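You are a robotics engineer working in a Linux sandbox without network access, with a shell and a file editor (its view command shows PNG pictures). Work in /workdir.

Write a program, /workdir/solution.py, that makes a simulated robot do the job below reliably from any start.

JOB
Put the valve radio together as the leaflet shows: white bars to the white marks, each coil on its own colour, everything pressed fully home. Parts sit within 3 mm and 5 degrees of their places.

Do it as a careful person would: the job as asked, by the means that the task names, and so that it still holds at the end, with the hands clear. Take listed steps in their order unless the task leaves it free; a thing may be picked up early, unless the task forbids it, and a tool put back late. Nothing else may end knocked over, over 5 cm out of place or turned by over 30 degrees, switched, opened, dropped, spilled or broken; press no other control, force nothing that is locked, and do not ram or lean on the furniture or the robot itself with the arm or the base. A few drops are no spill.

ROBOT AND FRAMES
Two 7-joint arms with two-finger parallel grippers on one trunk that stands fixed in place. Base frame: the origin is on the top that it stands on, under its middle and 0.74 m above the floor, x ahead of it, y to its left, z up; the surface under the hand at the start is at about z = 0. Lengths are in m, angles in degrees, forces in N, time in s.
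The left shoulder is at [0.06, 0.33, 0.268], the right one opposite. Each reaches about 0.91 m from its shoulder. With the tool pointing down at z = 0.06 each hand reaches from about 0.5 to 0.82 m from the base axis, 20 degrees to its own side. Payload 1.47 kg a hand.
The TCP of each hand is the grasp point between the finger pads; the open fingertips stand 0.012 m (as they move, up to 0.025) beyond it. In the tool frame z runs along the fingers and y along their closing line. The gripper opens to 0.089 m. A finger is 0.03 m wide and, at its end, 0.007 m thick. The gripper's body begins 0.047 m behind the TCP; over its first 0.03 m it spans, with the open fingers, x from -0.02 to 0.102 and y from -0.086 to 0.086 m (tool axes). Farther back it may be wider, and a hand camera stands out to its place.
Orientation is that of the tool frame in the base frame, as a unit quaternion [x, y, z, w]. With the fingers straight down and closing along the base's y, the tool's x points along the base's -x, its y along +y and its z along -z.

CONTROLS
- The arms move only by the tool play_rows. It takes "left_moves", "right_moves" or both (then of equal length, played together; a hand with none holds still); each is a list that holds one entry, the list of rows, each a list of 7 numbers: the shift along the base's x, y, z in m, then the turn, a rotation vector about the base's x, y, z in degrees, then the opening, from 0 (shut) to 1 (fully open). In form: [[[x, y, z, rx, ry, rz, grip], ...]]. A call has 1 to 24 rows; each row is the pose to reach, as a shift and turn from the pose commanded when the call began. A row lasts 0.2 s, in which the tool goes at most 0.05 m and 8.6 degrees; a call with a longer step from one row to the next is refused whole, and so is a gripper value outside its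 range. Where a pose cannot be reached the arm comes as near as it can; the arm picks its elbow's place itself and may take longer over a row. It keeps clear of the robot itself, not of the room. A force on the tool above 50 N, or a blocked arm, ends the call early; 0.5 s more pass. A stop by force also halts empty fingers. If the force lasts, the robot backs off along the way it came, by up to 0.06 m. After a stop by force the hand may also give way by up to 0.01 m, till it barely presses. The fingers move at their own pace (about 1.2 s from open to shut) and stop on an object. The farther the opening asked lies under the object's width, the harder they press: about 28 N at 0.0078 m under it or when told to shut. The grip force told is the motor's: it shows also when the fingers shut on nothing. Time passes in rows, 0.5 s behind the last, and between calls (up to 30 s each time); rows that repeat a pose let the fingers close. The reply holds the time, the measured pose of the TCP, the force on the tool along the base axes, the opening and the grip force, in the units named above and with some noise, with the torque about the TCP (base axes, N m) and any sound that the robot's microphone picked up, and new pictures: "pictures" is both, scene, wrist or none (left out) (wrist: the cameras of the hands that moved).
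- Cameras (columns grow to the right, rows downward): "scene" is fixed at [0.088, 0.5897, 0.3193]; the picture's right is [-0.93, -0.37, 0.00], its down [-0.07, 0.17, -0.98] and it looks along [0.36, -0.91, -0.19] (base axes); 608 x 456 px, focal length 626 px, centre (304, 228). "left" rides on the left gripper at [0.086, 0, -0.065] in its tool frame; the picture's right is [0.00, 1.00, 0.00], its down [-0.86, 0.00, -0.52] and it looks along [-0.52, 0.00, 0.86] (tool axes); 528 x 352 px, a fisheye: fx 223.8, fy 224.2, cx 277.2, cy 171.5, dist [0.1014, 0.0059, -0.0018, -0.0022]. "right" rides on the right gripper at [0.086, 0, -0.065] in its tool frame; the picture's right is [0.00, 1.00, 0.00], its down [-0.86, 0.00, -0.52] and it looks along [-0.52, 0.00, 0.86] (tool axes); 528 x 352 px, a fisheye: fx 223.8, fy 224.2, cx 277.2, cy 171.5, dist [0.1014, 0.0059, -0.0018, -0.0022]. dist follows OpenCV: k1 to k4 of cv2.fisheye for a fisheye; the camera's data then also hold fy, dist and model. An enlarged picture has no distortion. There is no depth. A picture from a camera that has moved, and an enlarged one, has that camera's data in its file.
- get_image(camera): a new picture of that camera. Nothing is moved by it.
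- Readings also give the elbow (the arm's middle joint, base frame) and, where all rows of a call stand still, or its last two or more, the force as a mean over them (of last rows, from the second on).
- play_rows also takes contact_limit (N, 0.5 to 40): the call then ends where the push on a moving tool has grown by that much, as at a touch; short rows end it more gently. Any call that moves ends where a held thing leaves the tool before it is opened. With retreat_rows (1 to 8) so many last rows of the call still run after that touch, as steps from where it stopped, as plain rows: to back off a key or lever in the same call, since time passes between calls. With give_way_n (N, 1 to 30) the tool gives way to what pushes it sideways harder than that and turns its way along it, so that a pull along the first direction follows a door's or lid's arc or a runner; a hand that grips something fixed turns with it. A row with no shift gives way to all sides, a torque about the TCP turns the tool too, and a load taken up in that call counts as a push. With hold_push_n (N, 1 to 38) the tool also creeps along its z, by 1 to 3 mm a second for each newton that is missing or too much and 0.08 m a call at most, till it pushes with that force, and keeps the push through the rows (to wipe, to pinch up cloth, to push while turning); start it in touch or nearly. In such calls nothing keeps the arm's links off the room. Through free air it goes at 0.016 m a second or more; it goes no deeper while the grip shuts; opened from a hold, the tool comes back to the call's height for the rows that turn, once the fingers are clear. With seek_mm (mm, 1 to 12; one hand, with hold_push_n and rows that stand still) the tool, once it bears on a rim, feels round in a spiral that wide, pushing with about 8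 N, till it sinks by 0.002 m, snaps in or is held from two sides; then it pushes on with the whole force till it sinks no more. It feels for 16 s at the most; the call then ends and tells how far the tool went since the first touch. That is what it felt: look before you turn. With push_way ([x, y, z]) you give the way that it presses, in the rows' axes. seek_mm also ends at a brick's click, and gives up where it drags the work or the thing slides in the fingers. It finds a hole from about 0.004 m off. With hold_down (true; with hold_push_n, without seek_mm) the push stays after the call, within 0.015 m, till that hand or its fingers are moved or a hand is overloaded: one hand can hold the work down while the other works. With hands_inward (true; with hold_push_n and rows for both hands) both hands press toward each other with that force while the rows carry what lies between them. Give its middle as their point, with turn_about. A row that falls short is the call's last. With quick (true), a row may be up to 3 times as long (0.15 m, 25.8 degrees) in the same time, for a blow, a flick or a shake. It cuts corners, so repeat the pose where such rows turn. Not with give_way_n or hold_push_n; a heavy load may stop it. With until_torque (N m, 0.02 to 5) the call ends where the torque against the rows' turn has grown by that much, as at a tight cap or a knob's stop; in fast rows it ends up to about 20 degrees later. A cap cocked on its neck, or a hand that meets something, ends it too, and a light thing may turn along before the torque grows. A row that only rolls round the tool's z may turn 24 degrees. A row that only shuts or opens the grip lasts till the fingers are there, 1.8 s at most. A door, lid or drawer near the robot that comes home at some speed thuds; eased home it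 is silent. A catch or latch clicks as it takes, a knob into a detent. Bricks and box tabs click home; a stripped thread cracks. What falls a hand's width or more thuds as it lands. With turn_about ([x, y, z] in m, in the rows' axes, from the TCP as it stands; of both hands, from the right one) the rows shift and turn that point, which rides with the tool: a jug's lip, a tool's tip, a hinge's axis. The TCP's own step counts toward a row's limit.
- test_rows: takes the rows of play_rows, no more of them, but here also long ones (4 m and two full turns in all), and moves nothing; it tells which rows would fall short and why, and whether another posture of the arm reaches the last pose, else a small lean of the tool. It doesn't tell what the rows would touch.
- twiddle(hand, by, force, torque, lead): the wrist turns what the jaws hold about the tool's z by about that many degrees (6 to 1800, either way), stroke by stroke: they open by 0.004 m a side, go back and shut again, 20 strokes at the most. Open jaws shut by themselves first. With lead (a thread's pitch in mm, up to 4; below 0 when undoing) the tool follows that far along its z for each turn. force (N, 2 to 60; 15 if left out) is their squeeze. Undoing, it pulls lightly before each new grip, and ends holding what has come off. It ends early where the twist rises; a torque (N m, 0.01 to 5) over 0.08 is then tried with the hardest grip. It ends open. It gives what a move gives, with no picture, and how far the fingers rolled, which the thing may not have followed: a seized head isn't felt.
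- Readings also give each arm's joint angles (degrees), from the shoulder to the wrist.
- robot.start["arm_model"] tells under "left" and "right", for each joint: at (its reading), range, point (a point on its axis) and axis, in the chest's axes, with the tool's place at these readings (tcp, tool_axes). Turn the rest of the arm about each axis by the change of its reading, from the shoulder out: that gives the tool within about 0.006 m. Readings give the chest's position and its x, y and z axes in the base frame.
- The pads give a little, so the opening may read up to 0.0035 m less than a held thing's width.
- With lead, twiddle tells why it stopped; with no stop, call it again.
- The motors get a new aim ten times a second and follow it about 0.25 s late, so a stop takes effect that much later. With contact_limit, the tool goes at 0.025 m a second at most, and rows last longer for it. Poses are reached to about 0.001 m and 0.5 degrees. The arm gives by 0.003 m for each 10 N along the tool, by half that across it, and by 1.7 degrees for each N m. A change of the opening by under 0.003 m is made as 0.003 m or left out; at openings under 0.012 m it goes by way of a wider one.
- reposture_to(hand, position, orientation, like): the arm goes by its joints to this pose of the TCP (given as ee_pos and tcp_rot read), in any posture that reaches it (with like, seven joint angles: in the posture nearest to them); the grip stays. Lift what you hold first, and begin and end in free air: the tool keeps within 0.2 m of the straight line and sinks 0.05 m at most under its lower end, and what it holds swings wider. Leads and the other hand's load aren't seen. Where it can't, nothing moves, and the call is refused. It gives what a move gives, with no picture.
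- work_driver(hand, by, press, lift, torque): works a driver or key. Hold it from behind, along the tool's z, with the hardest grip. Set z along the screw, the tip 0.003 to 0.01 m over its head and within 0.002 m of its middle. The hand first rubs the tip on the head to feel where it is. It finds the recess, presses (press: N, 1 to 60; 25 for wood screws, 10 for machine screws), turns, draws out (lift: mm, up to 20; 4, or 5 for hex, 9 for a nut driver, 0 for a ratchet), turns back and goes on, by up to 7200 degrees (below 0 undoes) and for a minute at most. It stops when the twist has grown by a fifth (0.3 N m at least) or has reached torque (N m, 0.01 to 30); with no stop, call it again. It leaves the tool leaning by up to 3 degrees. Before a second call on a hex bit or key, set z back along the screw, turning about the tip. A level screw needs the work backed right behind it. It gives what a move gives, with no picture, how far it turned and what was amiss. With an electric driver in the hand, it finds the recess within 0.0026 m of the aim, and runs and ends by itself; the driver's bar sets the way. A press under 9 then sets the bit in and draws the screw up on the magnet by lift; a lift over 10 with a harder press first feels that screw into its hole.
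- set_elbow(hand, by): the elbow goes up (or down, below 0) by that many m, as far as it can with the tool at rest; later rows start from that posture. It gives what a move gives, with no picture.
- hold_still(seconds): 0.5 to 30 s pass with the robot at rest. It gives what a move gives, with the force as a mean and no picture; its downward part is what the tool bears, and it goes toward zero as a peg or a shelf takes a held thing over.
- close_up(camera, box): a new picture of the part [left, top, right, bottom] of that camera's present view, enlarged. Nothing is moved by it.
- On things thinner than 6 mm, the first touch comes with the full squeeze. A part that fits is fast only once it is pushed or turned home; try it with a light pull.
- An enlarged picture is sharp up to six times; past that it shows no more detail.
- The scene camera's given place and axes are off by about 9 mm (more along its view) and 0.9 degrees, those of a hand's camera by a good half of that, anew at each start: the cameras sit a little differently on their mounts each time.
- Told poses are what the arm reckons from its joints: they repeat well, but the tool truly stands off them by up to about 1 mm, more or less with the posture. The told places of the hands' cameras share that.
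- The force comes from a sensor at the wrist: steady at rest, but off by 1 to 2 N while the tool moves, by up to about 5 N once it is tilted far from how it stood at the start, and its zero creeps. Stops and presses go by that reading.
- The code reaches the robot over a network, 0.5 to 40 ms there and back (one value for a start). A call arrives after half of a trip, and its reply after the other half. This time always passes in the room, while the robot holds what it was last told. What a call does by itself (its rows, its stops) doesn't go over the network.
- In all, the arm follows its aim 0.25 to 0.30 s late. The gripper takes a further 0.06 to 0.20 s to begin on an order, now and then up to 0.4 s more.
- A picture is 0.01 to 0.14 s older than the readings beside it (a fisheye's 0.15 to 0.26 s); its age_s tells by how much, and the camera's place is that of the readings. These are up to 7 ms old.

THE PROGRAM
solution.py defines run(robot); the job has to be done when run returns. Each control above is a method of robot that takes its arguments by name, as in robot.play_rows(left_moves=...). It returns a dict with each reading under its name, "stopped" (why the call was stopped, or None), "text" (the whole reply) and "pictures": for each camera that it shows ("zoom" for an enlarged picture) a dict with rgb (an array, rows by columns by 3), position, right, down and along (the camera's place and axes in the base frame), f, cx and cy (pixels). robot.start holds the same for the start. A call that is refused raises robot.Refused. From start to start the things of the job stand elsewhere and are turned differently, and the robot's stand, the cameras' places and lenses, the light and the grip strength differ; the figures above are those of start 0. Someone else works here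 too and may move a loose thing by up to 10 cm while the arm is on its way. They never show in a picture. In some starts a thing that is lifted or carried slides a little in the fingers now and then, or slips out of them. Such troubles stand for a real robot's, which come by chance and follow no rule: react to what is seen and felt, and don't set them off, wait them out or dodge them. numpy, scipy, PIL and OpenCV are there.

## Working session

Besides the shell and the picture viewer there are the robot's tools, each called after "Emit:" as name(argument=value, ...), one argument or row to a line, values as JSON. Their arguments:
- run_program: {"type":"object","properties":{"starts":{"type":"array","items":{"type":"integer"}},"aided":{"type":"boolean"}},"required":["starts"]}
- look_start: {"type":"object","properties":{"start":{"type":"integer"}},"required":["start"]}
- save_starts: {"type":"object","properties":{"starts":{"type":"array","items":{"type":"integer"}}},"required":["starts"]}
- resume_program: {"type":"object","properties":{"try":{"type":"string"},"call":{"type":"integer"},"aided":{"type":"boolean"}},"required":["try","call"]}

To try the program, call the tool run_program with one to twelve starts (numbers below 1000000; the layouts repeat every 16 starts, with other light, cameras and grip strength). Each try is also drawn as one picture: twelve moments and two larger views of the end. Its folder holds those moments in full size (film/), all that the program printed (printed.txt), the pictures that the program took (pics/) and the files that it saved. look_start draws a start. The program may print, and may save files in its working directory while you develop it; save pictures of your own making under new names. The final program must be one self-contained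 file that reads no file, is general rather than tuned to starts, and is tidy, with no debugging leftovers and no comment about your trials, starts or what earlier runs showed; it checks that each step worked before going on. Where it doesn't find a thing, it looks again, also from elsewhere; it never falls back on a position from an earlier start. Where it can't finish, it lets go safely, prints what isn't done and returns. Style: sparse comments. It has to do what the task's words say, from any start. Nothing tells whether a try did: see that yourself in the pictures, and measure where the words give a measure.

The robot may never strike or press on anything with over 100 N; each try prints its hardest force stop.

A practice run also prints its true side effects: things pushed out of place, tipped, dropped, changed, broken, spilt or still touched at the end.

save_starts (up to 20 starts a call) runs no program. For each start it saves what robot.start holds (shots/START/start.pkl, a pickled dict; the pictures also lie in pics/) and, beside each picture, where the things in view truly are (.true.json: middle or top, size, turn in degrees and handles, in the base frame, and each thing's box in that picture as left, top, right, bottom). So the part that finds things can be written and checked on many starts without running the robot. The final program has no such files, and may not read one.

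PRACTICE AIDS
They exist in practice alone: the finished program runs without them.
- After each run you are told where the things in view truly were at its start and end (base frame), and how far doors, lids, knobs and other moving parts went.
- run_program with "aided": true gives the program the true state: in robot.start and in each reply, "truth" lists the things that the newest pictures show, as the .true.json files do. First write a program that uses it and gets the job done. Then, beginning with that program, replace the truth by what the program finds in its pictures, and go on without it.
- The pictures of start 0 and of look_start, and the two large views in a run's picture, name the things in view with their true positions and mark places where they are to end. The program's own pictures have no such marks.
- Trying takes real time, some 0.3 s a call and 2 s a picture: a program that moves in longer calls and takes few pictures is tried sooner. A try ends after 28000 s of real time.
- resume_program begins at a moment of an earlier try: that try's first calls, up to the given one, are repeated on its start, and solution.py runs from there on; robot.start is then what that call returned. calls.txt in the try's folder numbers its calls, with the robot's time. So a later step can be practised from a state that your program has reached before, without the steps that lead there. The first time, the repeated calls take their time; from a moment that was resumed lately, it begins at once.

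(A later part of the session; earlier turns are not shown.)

View /workdir/v/all_right.png

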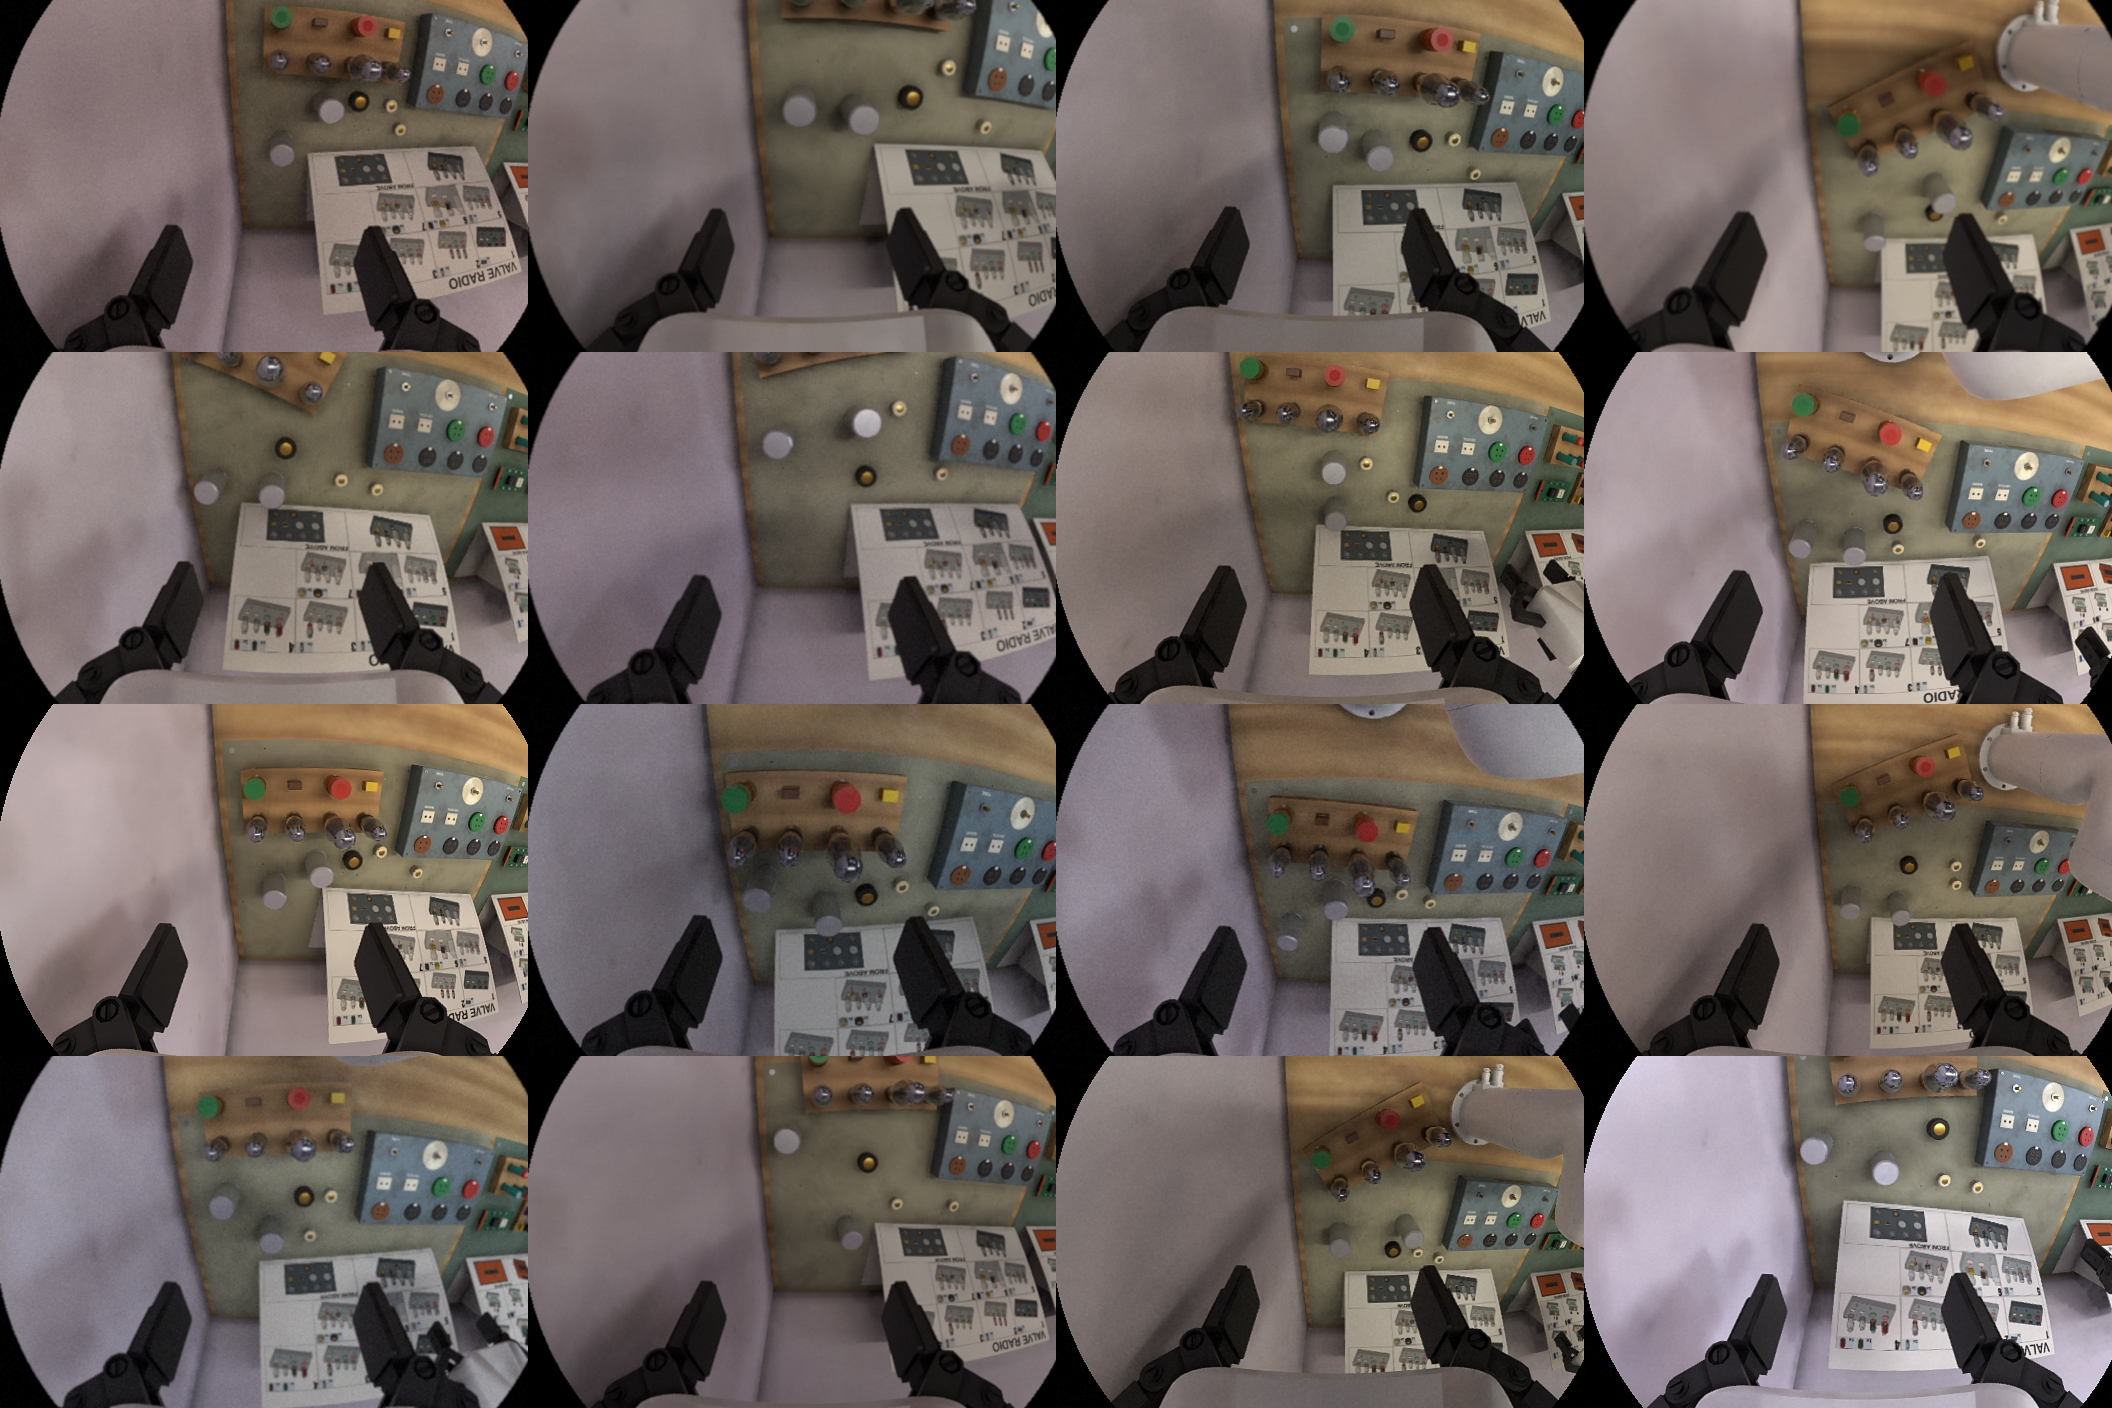

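```bash
cd /workdir; mkdir -p dev; cat > dev/base0.py <<'EOF'
import numpy as np, pickle, time
from scipy.spatial.transform import Rotation as R
from PIL import Image
DOWN = R.from_quat([0,1,0,0])
class Arm:
    def __init__(s, robot, side):
        s.r, s.side = robot, side
        s.p = np.array(robot.start[side+'_ee_pos'],float); s.q = R.from_quat(robot.start[side+'_tcp_rot']); s.g=1.0
        s.last=robot.start
    def go(s, p=None, q=None, g=None, step=0.04, **kw):
        p = s.p if p is None else np.array(p,float); q = s.q if q is None else q; g = s.g if g is None else g
        d=p-s.p; rv=(q*s.q.inv()).as_rotvec(degrees=True)
        n=int(max(1,np.ceil(np.linalg.norm(d)/step),np.ceil(np.linalg.norm(rv)/8)))
        rows=[[*(d*k/n),*(rv*k/n),g] for k in range(1,n+1)]
        rows.append(rows[-1])
        out=s.r.play_rows(**{s.side+'_moves':[[[float(v) for v in r] for r in rows]]},**kw)
        s.p,s.q,s.g=p,q,g; s.last=out
        if out['stopped']: print('STOP',out['text'])
        return out
def ori(yaw=0,pitch=0): return R.from_euler('z',yaw,degrees=True)*R.from_euler('y',pitch,degrees=True)*DOWN
def project(pic,P):
    d=np.atleast_2d(P)-pic['position']; x,y,z=d@pic['right'],d@pic['down'],d@pic['along']
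    if pic.get('model')=='fisheye':
        r=np.hypot(x,y); th=np.arctan2(r,z); k=pic['dist']; t2=th*th
        s=th*(1+t2*(k[0]+t2*(k[1]+t2*(k[2]+t2*k[3]))))/np.maximum(r,1e-9)
    else: s=1/z
    return np.stack([pic['cx']+pic['f']*x*s,pic['cy']+pic.get('fy',pic['f'])*y*s],-1)
EOF
cat dev/base0.py > solution.py; cat >> solution.py <<'EOF'
def run(robot):
    L=Arm(robot,'left'); Rr=Arm(robot,'right')
    S=[]
    def zoom(cam,pic,P,half):
        u,v=project(pic,P)[0]
        try:
            o=robot.close_up(camera=cam,box=[int(u-half*1.5),int(v-half),int(u+half*1.5),int(v+half)])
        except robot.Refused as e:
            print('refused',e); return
        z=o['pictures']['zoom']; S.append(z); print({k:(v if k!='rgb' else v.shape) for k,v in z.items()})
        return o
    print(dir(robot))
    o=L.go([0.35,0.25,0.35]); print(o['text'])
    for y in (-0.07,-0.28):
        Rr.go([0.48,y,0.24],ori(0,-15))
        pic=robot.get_image(camera='right')['pictures']['right']; S.append(pic)
        for P in ([0.665,y+0.05,0.205],[0.665,y-0.05,0.205],[0.61,y+0.05,0.13],[0.61,y-0.05,0.13],[0.55,y,0.05]):
            o=zoom('right',pic,P,55)
    print(o['text'])
    pickle.dump(S,open('S.pkl','wb'))
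EOF
```

```text
(no output)
```

Emit:
run_program(
  starts=[0],
  aided=true,
)

```text
start 0: the program ran to its end; ended at 8 s after 15 calls; force stops 0; side effects: none; picture: runs/002_start0/film.png
truly, at the start (base frame, m): radio chassis middle [0.323, -0.065, 0.028], turned -90.0 degrees; small valve middle [0.346, -0.267, 0.055], turned 88.0 degrees; small valve middle [0.341, -0.392, 0.055], turned 88.0 degrees; small valve middle [0.339, -0.452, 0.055], turned 88.0 degrees; big valve middle [0.344, -0.329, 0.068], turned 88.0 degrees; red coil middle [0.282, -0.326, 0.042], turned 88.0 degrees; green coil middle [0.277, -0.45, 0.042], turned 88.0 degrees; screening can middle [0.415, -0.368, 0.037], turned 90.0 degrees; screening can middle [0.497, -0.447, 0.037], turned 92.0 degrees; brown crystal middle [0.279, -0.39, 0.03], turned 88.0 degrees; yellow voltage plug middle [0.284, -0.264, 0.025], turned 88.0 degrees; small cream knob middle [0.414, -0.236, 0.01], turned 113.0 degrees; big black knob middle [0.41, -0.302, 0.01], turned 92.0 degrees; small cream knob middle [0.461, -0.205, 0.01], turned 63.0 degrees; leaflet middle [0.604, -0.177, 0.133], turned -86.0 degrees; teal cell middle [0.316, 0.158, 0.038], turned 10.0 degrees
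truly, at the end (base frame, m): radio chassis middle [0.323, -0.065, 0.028], turned -90.0 degrees; small valve middle [0.346, -0.267, 0.055], turned 88.0 degrees; small valve middle [0.341, -0.392, 0.055], turned 88.0 degrees; small valve middle [0.339, -0.452, 0.055], turned 88.0 degrees; big valve middle [0.344, -0.329, 0.068], turned 88.0 degrees; red coil middle [0.282, -0.326, 0.042], turned 88.0 degrees; green coil middle [0.277, -0.45, 0.042], turned 88.0 degrees; screening can middle [0.415, -0.368, 0.037], turned 90.0 degrees; screening can middle [0.497, -0.447, 0.037], turned 92.0 degrees; brown crystal middle [0.279, -0.39, 0.03], turned 88.0 degrees; yellow voltage plug middle [0.284, -0.264, 0.025], turned 88.0 degrees; small cream knob middle [0.414, -0.236, 0.01], turned 113.0 degrees; big black knob middle [0.41, -0.302, 0.01], turned 92.0 degrees; small cream knob middle [0.461, -0.205, 0.01], turned 63.0 degrees; leaflet middle [0.604, -0.177, 0.133], turned -86.0 degrees; valve block middle [0.311, -0.358, 0.01], turned -92.0 degrees
 0.7214, -0.0016, -0.6924]), 'f': 577.3, 'cx': 123.9, 'cy': -93.7, 'age_s': 0.229, 'rgb': (528, 528, 3)}
{'position': array([ 0.3799, -0.071 ,  0.2805]), 'right': array([0.003 , 1.    , 0.0011]), 'down': array([ 0.6924, -0.0029,  0.7214]), 'along': array([ 0.7214, -0.0014, -0.6924]), 'f': 579.0, 'cx': 398.5, 'cy': -93.9, 'age_s': 0.225, 'rgb': (528, 528, 3)}
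{'position': array([ 0.3799, -0.071 ,  0.2805]), 'right': array([0.0029, 1.    , 0.0011]), 'down': array([ 0.6924, -0.0029,  0.7214]), 'along': array([ 0.7214, -0.0013, -0.6924]), 'f': 645.7, 'cx': 124.8, 'cy': 131.1, 'age_s': 0.235, 'rgb': (528, 528, 3)}
{'position': array([ 0.3799, -0.071 ,  0.2805]), 'right': array([0.0029, 1.    , 0.0013]), 'down': array([ 0.6924, -0.0029,  0.7215]), 'along': array([ 0.7215, -0.0012, -0.6924]), 'f': 646.1, 'cx': 397.7, 'cy': 128.0, 'age_s': 0.232, 'rgb': (528, 528, 3)}
{'position': array([ 0.3799, -0.071 ,  0.2805]), 'right': array([0.0028, 1.    , 0.0014]), 'down': array([ 0.6923, -0.003 ,  0.7215]), 'along': array([ 0.7215, -0.0011, -0.6923]), 'f': 664.7, 'cx': 262.8, 'cy': 388.1, 'age_s': 0.218, 'rgb': (528, 528, 3)}
{'position': array([ 0.3804, -0.2813,  0.2811]), 'right': array([0.003 , 1.    , 0.0025]), 'down': array([ 0.6926, -0.004 ,  0.7213]), 'along': array([ 7.213e-01, -3.000e-04, -6.926e-01]), 'f': 578.7, 'cx': 123.9, 'cy': -90.8, 'age_s': 0.243, 'rgb': (528, 528, 3)}
{'position': array([ 0.3804, -0.2812,  0.2811]), 'right': array([0.0029, 1.    , 0.0023]), 'down': array([ 0.6925, -0.0037,  0.7214]), 'along': array([ 7.214e-01, -4.000e-04, -6.925e-01]), 'f': 580.0, 'cx': 398.3, 'cy': -90.9, 'age_s': 0.229, 'rgb': (528, 528, 3)}
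{'position': array([ 0.3803, -0.281 ,  0.2811]), 'right': array([0.0025, 1.    , 0.002 ]), 'down': array([ 0.6925, -0.0032,  0.7215]), 'along': array([ 7.215e-01, -3.000e-04, -6.925e-01]), 'f': 645.7, 'cx': 124.8, 'cy': 131.1, 'age_s': 0.226, 'rgb': (528, 528, 3)}
{'position': array([ 0.3802, -0.2809,  0.2811]), 'right': array([0.0022, 1.    , 0.0018]), 'down': array([ 0.6924, -0.0029,  0.7215]), 'along': array([ 7.215e-01, -3.000e-04, -6.924e-01]), 'f': 646.9, 'cx': 397.5, 'cy': 131.1, 'age_s': 0.212, 'rgb': (528, 528, 3)}
{'position': array([ 0.3802, -0.2807,  0.2811]), 'right': array([0.0023, 1.    , 0.0018]), 'down': array([ 0.6926, -0.0028,  0.7214]), 'along': array([ 7.214e-01, -4.000e-04, -6.926e-01]), 'f': 663.8, 'cx': 262.8, 'cy': 391.1, 'age_s': 0.232, 'rgb': (528, 528, 3)}
2.97 times; it has an f, cx and cy of its own
```

```bash
cd /workdir; ls runs/*/ runs/*/pics; head -c 2500 runs/002_start0/printed.txt; cat runs/002_start0/calls.txt | cut -c1-200; cat > dev/mont.py <<'EOF'
import sys,glob
from PIL import Image
def mont(ims,out,cols=3,rot=0,scale=1):
    ims=[(Image.open(i) if isinstance(i,str) else (i if isinstance(i,Image.Image) else Image.fromarray(i))).convert('RGB') for i in ims]
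    if rot: ims=[i.rotate(rot,expand=True) for i in ims]
    if scale!=1: ims=[i.resize((int(i.width*scale),int(i.height*scale)),Image.LANCZOS) for i in ims]
    w=max(i.width for i in ims);h=max(i.height for i in ims)
    im=Image.new('RGB',(w*min(cols,len(ims)),h*((len(ims)+cols-1)//cols)))
    for k,i in enumerate(ims): im.paste(i,(k%cols*w,k//cols*h))
    im.save(out)
if __name__=='__main__':
    mont(sys.argv[5:],sys.argv[1],int(sys.argv[2]),int(sys.argv[3]),float(sys.argv[4]))
EOF
python3 dev/mont.py v/a.png 4 180 1 $(ls runs/002_start0/pics/*zoom*.png)
```

```text
runs/002_start0/:
S.pkl
calls.txt
film
film.png
pics
printed.txt
solution.py

runs/002_start0/pics:
000_left.json
000_left.png
000_right.json
000_right.png
000_scene.json
000_scene.png
004_right.json
004_right.png
005_zoom.json
005_zoom.png
006_zoom.json
006_zoom.png
007_zoom.json
007_zoom.png
008_zoom.json
008_zoom.png
009_zoom.json
009_zoom.png
011_right.json
011_right.png
012_zoom.json
012_zoom.png
013_zoom.json
013_zoom.png
014_zoom.json
014_zoom.png
015_zoom.json
015_zoom.png
016_zoom.json
016_zoom.png
['Refused', '__class__', '__copy__', '__deepcopy__', '__delattr__', '__dict__', '__dir__', '__doc__', '__eq__', '__firstlineno__', '__format__', '__ge__', '__getattr__', '__getattribute__', '__getstate__', '__gt__', '__hash__', '__init__', '__init_subclass__', '__le__', '__lt__', '__module__', '__ne__', '__new__', '__reduce__', '__reduce_ex__', '__repr__', '__setattr__', '__sizeof__', '__static_attributes__', '__str__', '__subclasshook__', '__weakref__', '_answer', '_n', 'start']
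time: 2.6
left_ee_pos: [0.3494, 0.2503, 0.3501]
left_tcp_rot: [0.0, 1.0, -0.001, 0.0]
left_contact_force: [0.6, -0.2, -0.3]
left_ft_torque: [0.04, 0.09, 0.0]
left_width: 0.0888
left_grip_force: 0.0
left_joint angles: [32.7, -35.5, -12.0, 127.6, -6.9, 87.2, -156.7]
left_elbow: [-0.0419, 0.4081, 0.5359]
right_ee_pos: [0.4086, -0.4572, 0.3571]
right_tcp_rot: [0.0, 1.0, 0.0, 0.0]
right_contact_force: [0.0, -0.1, 0.1]
right_ft_torque: [0.01, 0.0, 0.0]
right_width: 0.0888
right_grip_force: 0.1
right_joint angles: [-62.4, -25.5, 32.6, 115.8, 13.5, 86.2, 146.7]
right_elbow: [0.0451, -0.24, 0.5519]
left joints allow a turn about the tool's z of: [100.0, -360.0]
chest position: [-0.0, -0.0, 0.2681]
chest axes: [[1.0, 0.0001, 0.0], [-0.0001, 1.0, 0.0], [0.0, 0.0, 1.0]]
{'position': array([ 0.3799, -0.0711,  0.2804]), 'right': array([3.2e-03, 1.0e+00, 9.0e-04]), 'down': array([ 0.6924, -0.0028,  0.7214]), 'along': array([ 0.7214, -0.0016, -0.6924]), 'f': 577.3, 'cx': 123.9, 'cy': -93.7, 'age_s': 0.229, 'rgb': (528, 528, 3)}
{'position': array([ 0.3799, -0.071 ,  0.2805]), 'right': array([0.003 , 1.    , 0.0011]), 'down': array([ 0.6924, -0.0029,  0.7214]), 'along': array([ 0.7214, -0.0014, -0.6924]), 'f': 579.0, 'cx': 398.5, 'cy': -93.9, 'age_s': 0.225, 'rgb': (528, 528, 3)}
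{'position': array([ 0.3799, -0.071 ,  0.2805]), 'right': array([0.0029, 1.    , 0.0011]), 'down': array([ 0.6924, -0.0029,  0.7214]), 'along': array([ 0.7214, -0.0013, -0.6924]), 'f': 645.7, 'cx': 124.8, 'cy': 131.1, 'age_s': 0.235, 'rgb': (528, 528, 3)}
{'position': array([ 0.3799, -0.071 ,  0.2805]), 'right': array([0.0029, 1.    , 0.0013]), 'down': array([ 0.6924, -0.0029,  0.7215]), 'along': array([ 0.7215, -0.0012, -0.6924]), 'f': 646.1, 'cx': 397.7, 'cy': 128.0, 'age_s': 0.232, 'rgb': (528, 528, 3)}
{'position': array([ 0.3799, -0.071 ,  0.2805]), 'right': array([0.0028, 1.    , 0.0014]), 'down': array([ 0.6923, -0.003 ,  0.7215]), 'along': array([ 0.7215, -0.0011, -0.6923]), 'f': 664.7, 'cx': 262.8, 'cy': 388.1, '1 2.6 s play_rows
2 5.6 s play_rows
3 5.6 s get_image
4 5.6 s close_up
5 5.6 s close_up
6 5.6 s close_up
7 5.7 s close_up
8 5.7 s close_up
9 7.7 s play_rows
10 7.7 s get_image
11 7.7 s close_up
12 7.7 s close_up
13 7.7 s close_up
14 7.8 s close_up
15 7.8 s close_up
```

View /workdir/v/a.png

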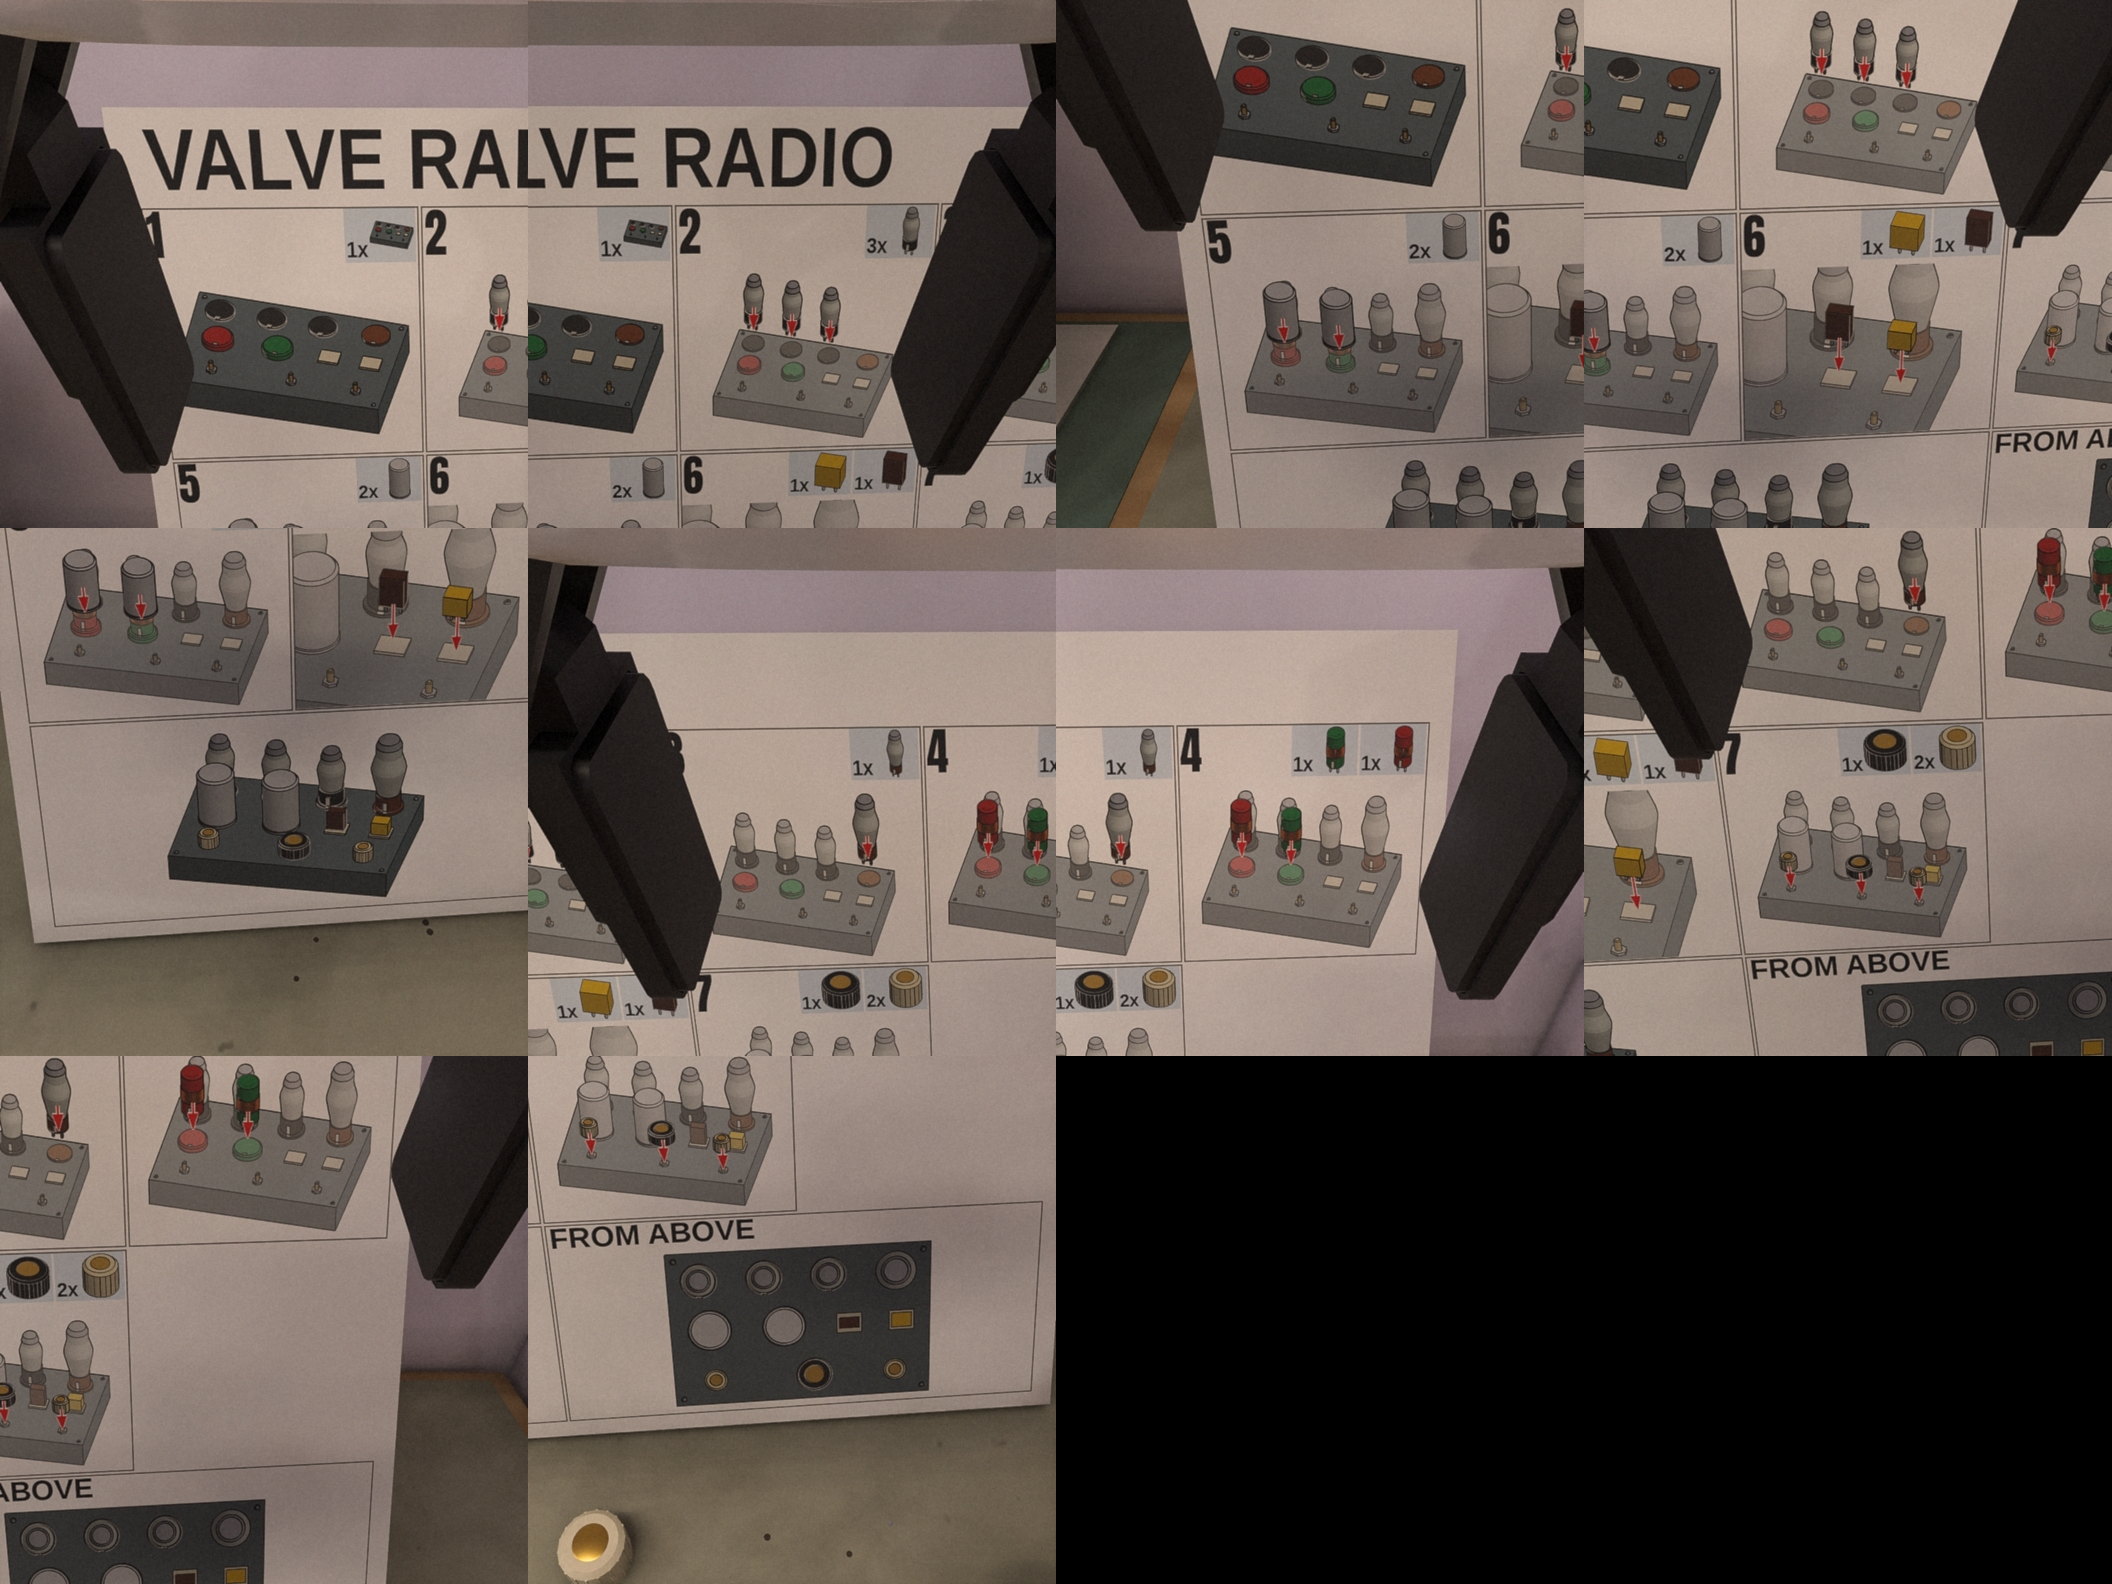

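```bash
cd /workdir; cat dev/base0.py > solution.py; cat >> solution.py <<'EOF'
def run(robot):
    L=Arm(robot,'left'); Rr=Arm(robot,'right')
    S=[]
    def zoom(cam,pic,P,half):
        u,v=project(pic,P)[0]
        try:
            o=robot.close_up(camera=cam,box=[int(u-half),int(v-half),int(u+half),int(v+half)])
        except robot.Refused as e:
            print('refused',e); return
        z=o['pictures']['zoom']; S.append(z); print(u,v,z['f'],z['cx'],z['cy'],o['text'])
        return o
    o=L.go([0.35,0.3,0.35])
    def look(p,q,targets):
        o=Rr.go(p,q); print(o['text'])
        robot.hold_still(seconds=0.5)
        pic=robot.get_image(camera='right')['pictures']['right']; S.append(pic)
        for P,h in targets: zoom('right',pic,P,h)
    look([0.36,-0.065,0.16],ori(0,15),[([0.323,-0.065,0.04],150),([0.37,0.01,0.04],50),([0.37,-0.14,0.04],50),([0.31,0.01,0.04],50),([0.31,-0.14,0.04],50),([0.27,-0.07,0.04],50)])
    look([0.30,-0.36,0.20],ori(0,0),[([0.31,-0.36,0.04],140),([0.31,-0.29,0.04],60),([0.31,-0.42,0.04],60)])
    look([0.43,-0.29,0.18],ori(0,0),[([0.42,-0.29,0.02],90)])
    pickle.dump(S,open('S.pkl','wb'))
EOF
```

```text
(no output)
```

Emit:
run_program(
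  starts=[0],
  aided=true,
)

```text
start 0: the program ran to its end; ended at 13 s after 20 calls; force stops 0; side effects: none; picture: runs/003_start0/film.png
truly, at the start (base frame, m): radio chassis middle [0.323, -0.065, 0.028], turned -90.0 degrees; small valve middle [0.346, -0.267, 0.055], turned 88.0 degrees; small valve middle [0.341, -0.392, 0.055], turned 88.0 degrees; small valve middle [0.339, -0.452, 0.055], turned 88.0 degrees; big valve middle [0.344, -0.329, 0.068], turned 88.0 degrees; red coil middle [0.282, -0.326, 0.042], turned 88.0 degrees; green coil middle [0.277, -0.45, 0.042], turned 88.0 degrees; screening can middle [0.415, -0.368, 0.037], turned 90.0 degrees; screening can middle [0.497, -0.447, 0.037], turned 92.0 degrees; brown crystal middle [0.279, -0.39, 0.03], turned 88.0 degrees; yellow voltage plug middle [0.284, -0.264, 0.025], turned 88.0 degrees; small cream knob middle [0.414, -0.236, 0.01], turned 113.0 degrees; big black knob middle [0.41, -0.302, 0.01], turned 92.0 degrees; small cream knob middle [0.461, -0.205, 0.01], turned 63.0 degrees; leaflet middle [0.604, -0.177, 0.133], turned -86.0 degrees; teal cell middle [0.316, 0.158, 0.038], turned 10.0 degrees
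truly, at the end (base frame, m): radio chassis middle [0.323, -0.065, 0.028], turned -90.0 degrees; small valve middle [0.346, -0.267, 0.055], turned 88.0 degrees; small valve middle [0.341, -0.392, 0.055], turned 88.0 degrees; small valve middle [0.339, -0.452, 0.055], turned 88.0 degrees; big valve middle [0.344, -0.329, 0.068], turned 88.0 degrees; red coil middle [0.282, -0.326, 0.042], turned 88.0 degrees; green coil middle [0.277, -0.45, 0.042], turned 88.0 degrees; screening can middle [0.415, -0.368, 0.037], turned 90.0 degrees; screening can middle [0.497, -0.447, 0.037], turned 92.0 degrees; brown crystal middle [0.279, -0.39, 0.03], turned 88.0 degrees; yellow voltage plug middle [0.284, -0.264, 0.025], turned 88.0 degrees; small cream knob middle [0.414, -0.236, 0.01], turned 113.0 degrees; big black knob middle [0.41, -0.302, 0.01], turned 92.0 degrees; small cream knob middle [0.461, -0.205, 0.01], turned 63.0 degrees; valve block middle [0.311, -0.358, 0.01], turned -92.0 degrees; leaflet middle [0.604, -0.177, 0.133], turned -86.0 degrees
d -10 is not a number from 0 to 352
352.8293562380767 186.52523284502172 1050.1 -117.1 187.6 4.69 times; it has an f, cx and cy of its own
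203.03090659513083 187.1772666957934 1051.2 642.2 182.3 4.70 times; it has an f, cx and cy of its own
357.86092874381086 125.99040222628611 1002.4 -134.3 501.0 4.48 times; it has an f, cx and cy of its own
197.64401061230615 126.52824420049738 1002.4 663.5 496.0 4.48 times; it has an f, cx and cy of its own
272.08727851349016 80.06406737535707 1014.4 291.0 716.8 4.53 times; it has an f, cx and cy of its own
time: 9.5
left_ee_pos: [0.3491, 0.2995, 0.3502]
left_tcp_rot: [0.0, 1.0, 0.0, 0.0]
left_contact_force: [0.5, -0.6, -0.1]
left_ft_torque: [0.09, 0.07, 0.0]
left_width: 0.0888
left_grip_force: 0.0
left_joint angles: [30.3, -38.3, -16.3, 128.6, -10.0, 88.6, -162.3]
left_elbow: [-0.0551, 0.4141, 0.5288]
right_ee_pos: [0.3, -0.3601, 0.1997]
right_tcp_rot: [0.0, 1.0, 0.0, 0.0]
right_contact_force: [-0.2, -0.5, 0.0]
right_ft_torque: [0.09, -0.03, -0.01]
right_width: 0.0888
right_grip_force: 0.2
right_joint angles: [-57.2, -63.2, 40.2, 157.1, 35.7, 81.3, 137.6]
right_elbow: [-0.0442, -0.107, 0.436]
right joints allow a turn about the tool's z of: [70.0, -360.0]
chest position: [-0.0, -0.0, 0.2681]
chest axes: [[1.0, -0.0001, 0.0], [0.0001, 1.0, 0.0], [0.0, 0.0, 1.0]]
277.7512085293002 139.5850219616787 324.3 264.3 334.2 1.45 times; it has an f, cx and cy of its own
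340.96541452186165 140.0882177978418 875.2 -11.1 404.2 3.91 times; it has an f, cx and cy of its own
223.25913665297128 140.09624290730207 889.0 503.7 405.0 3.97 times; it has an f, cx and cy of its own
time: 12.1
left_ee_pos: [0.3491, 0.2997, 0.3502]
left_tcp_rot: [0.0, 1.0, 0.0, 0.0]
left_contact_force: [0.4, -0.3, -0.2]
left_ft_torque: [0.04, 0.06, -0.01]
left_width: 0.0888
left_grip_force: 0.0
left_joint angles: [30.3, -38.3, -16.3, 128.6, -10.0, 88.6, -162.3]
left_elbow: [-0.0551, 0.4141, 0.5288]
right_ee_pos: [0.43, -0.2894, 0.1799]
right_tcp_rot: [0.0, 1.0, 0.0, -0.001]
right_contact_force: [-0.2, -0.2, 0.0]
right_ft_torque: [0.03, -0.03, 0.0]
right_width: 0.0888
right_grip_force: 0.1
right_joint angles: [-70.4, -45.4, 67.0, 137.8, 44.0, 70.6, 150.6]
right_elbow: [0.0399, -0.131, 0.4879]
right joints allow a turn about the tool's z of: [40.0, -360.0]
chest position: [-0.0, -0.0, 0.2681]
chest axes: [[1.0, 0.0001, 0.0], [-0.0001, 1.0, 0.0], [0.0, 0.0, 1.0]]
277.63567098189054 122.35997491106573 572.1 264.6 413.9 2.56 times; it has an f, cx and cy of its own
```

```bash
cd /workdir; D=$(ls -d runs/* | tail -1); python3 dev/mont.py v/a.png 4 180 1 $(ls $D/pics/*zoom*.png)
```

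```text
(no output)
```

View /workdir/v/a.png

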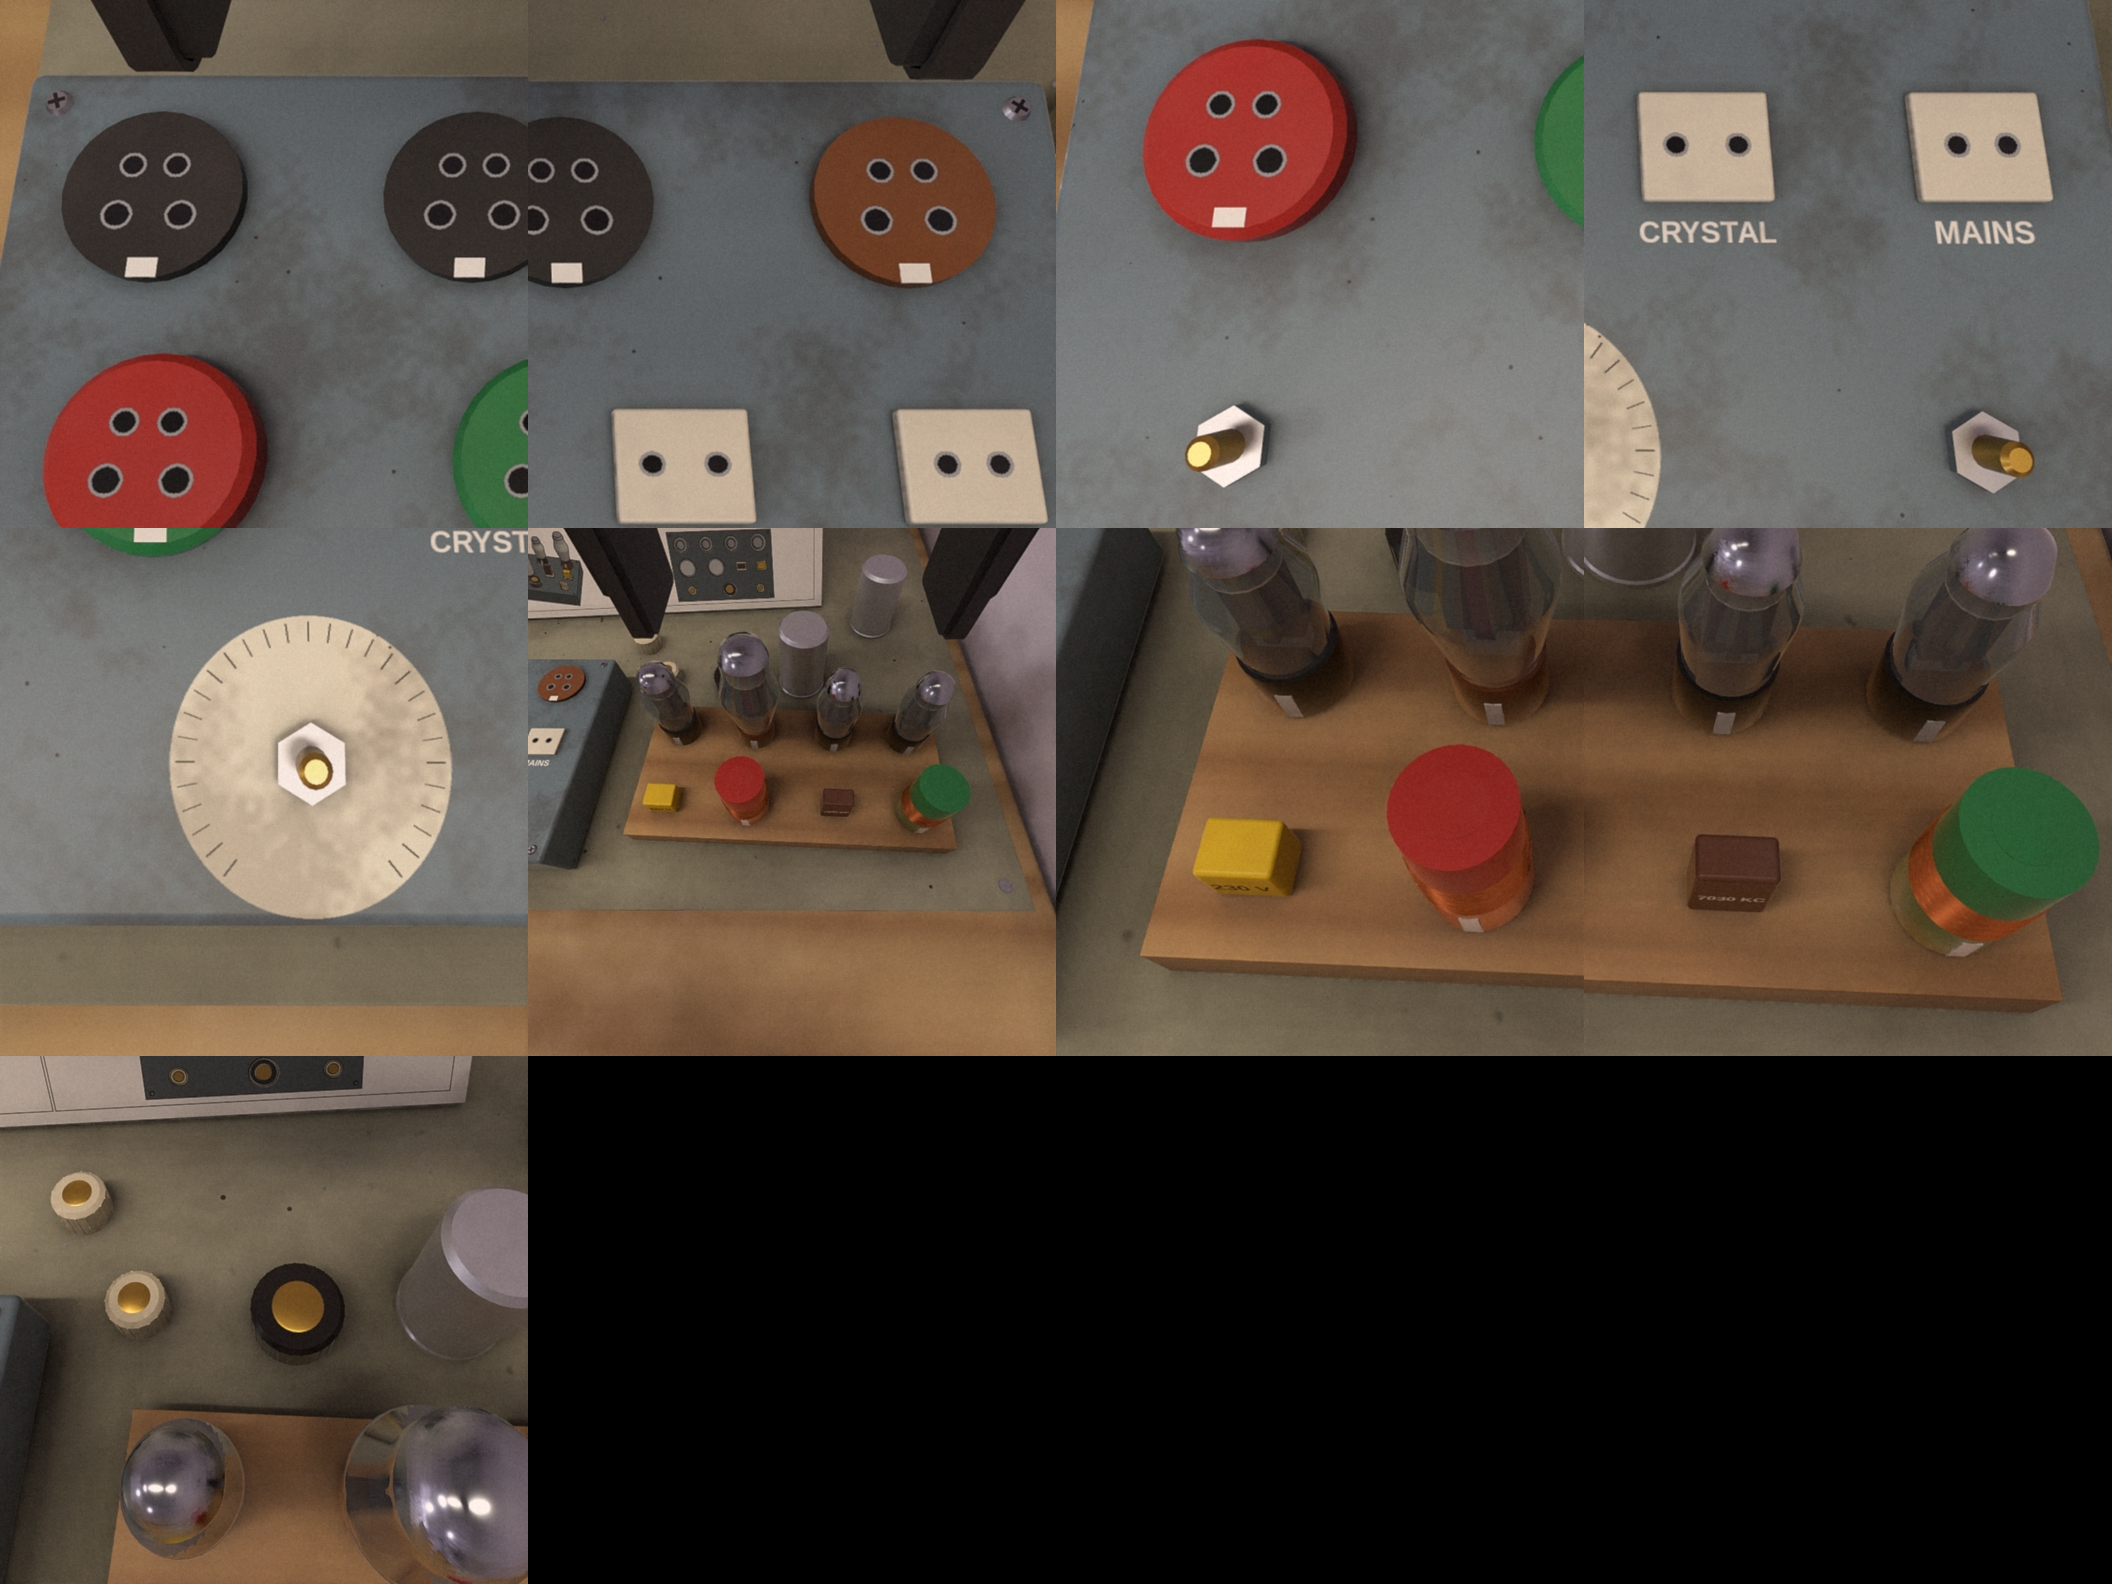

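```bash
cd /workdir; cat dev/base0.py > solution.py; cat >> solution.py <<'EOF'
def run(robot):
    L=Arm(robot,'left'); Rr=Arm(robot,'right')
    f=open('log.txt','w')
    L.go([0.35,0.3,0.35])
    c=np.array([0.139,-0.492]); a=np.radians(121); u=np.array([np.cos(a),np.sin(a)]); v=np.array([-u[1],u[0]])
    for name,P,z in (('v1',c+0.062*u,0.09),('big',c,0.11),('plug',c+0.062*u+0.062*v,0.05),('red',c+0.062*v,0.07),('xtal',c-0.064*u+0.062*v,0.055)):
        for yaw in (31,121,211,-59):
            p=np.array([*P,z]); 
            rows=[[*(p+[0,0,0.12]-Rr.p),0,0,yaw/2,0.5],[*(p+[0,0,0.12]-Rr.p),0,0,yaw,0.5],[*(p-Rr.p),0,0,yaw,0.5]]
            t=time.time()
            try:
                o=robot.test_rows(right_moves=[[[float(x) for x in r] for r in rows]])
                print(name,yaw,p.round(3),round(time.time()-t,1),[k for k in o if k!='text'],o['text'],file=f)
            except robot.Refused as e: print(name,yaw,'refused',e,file=f)
    f.close()
EOF
```

```text
(no output)
```

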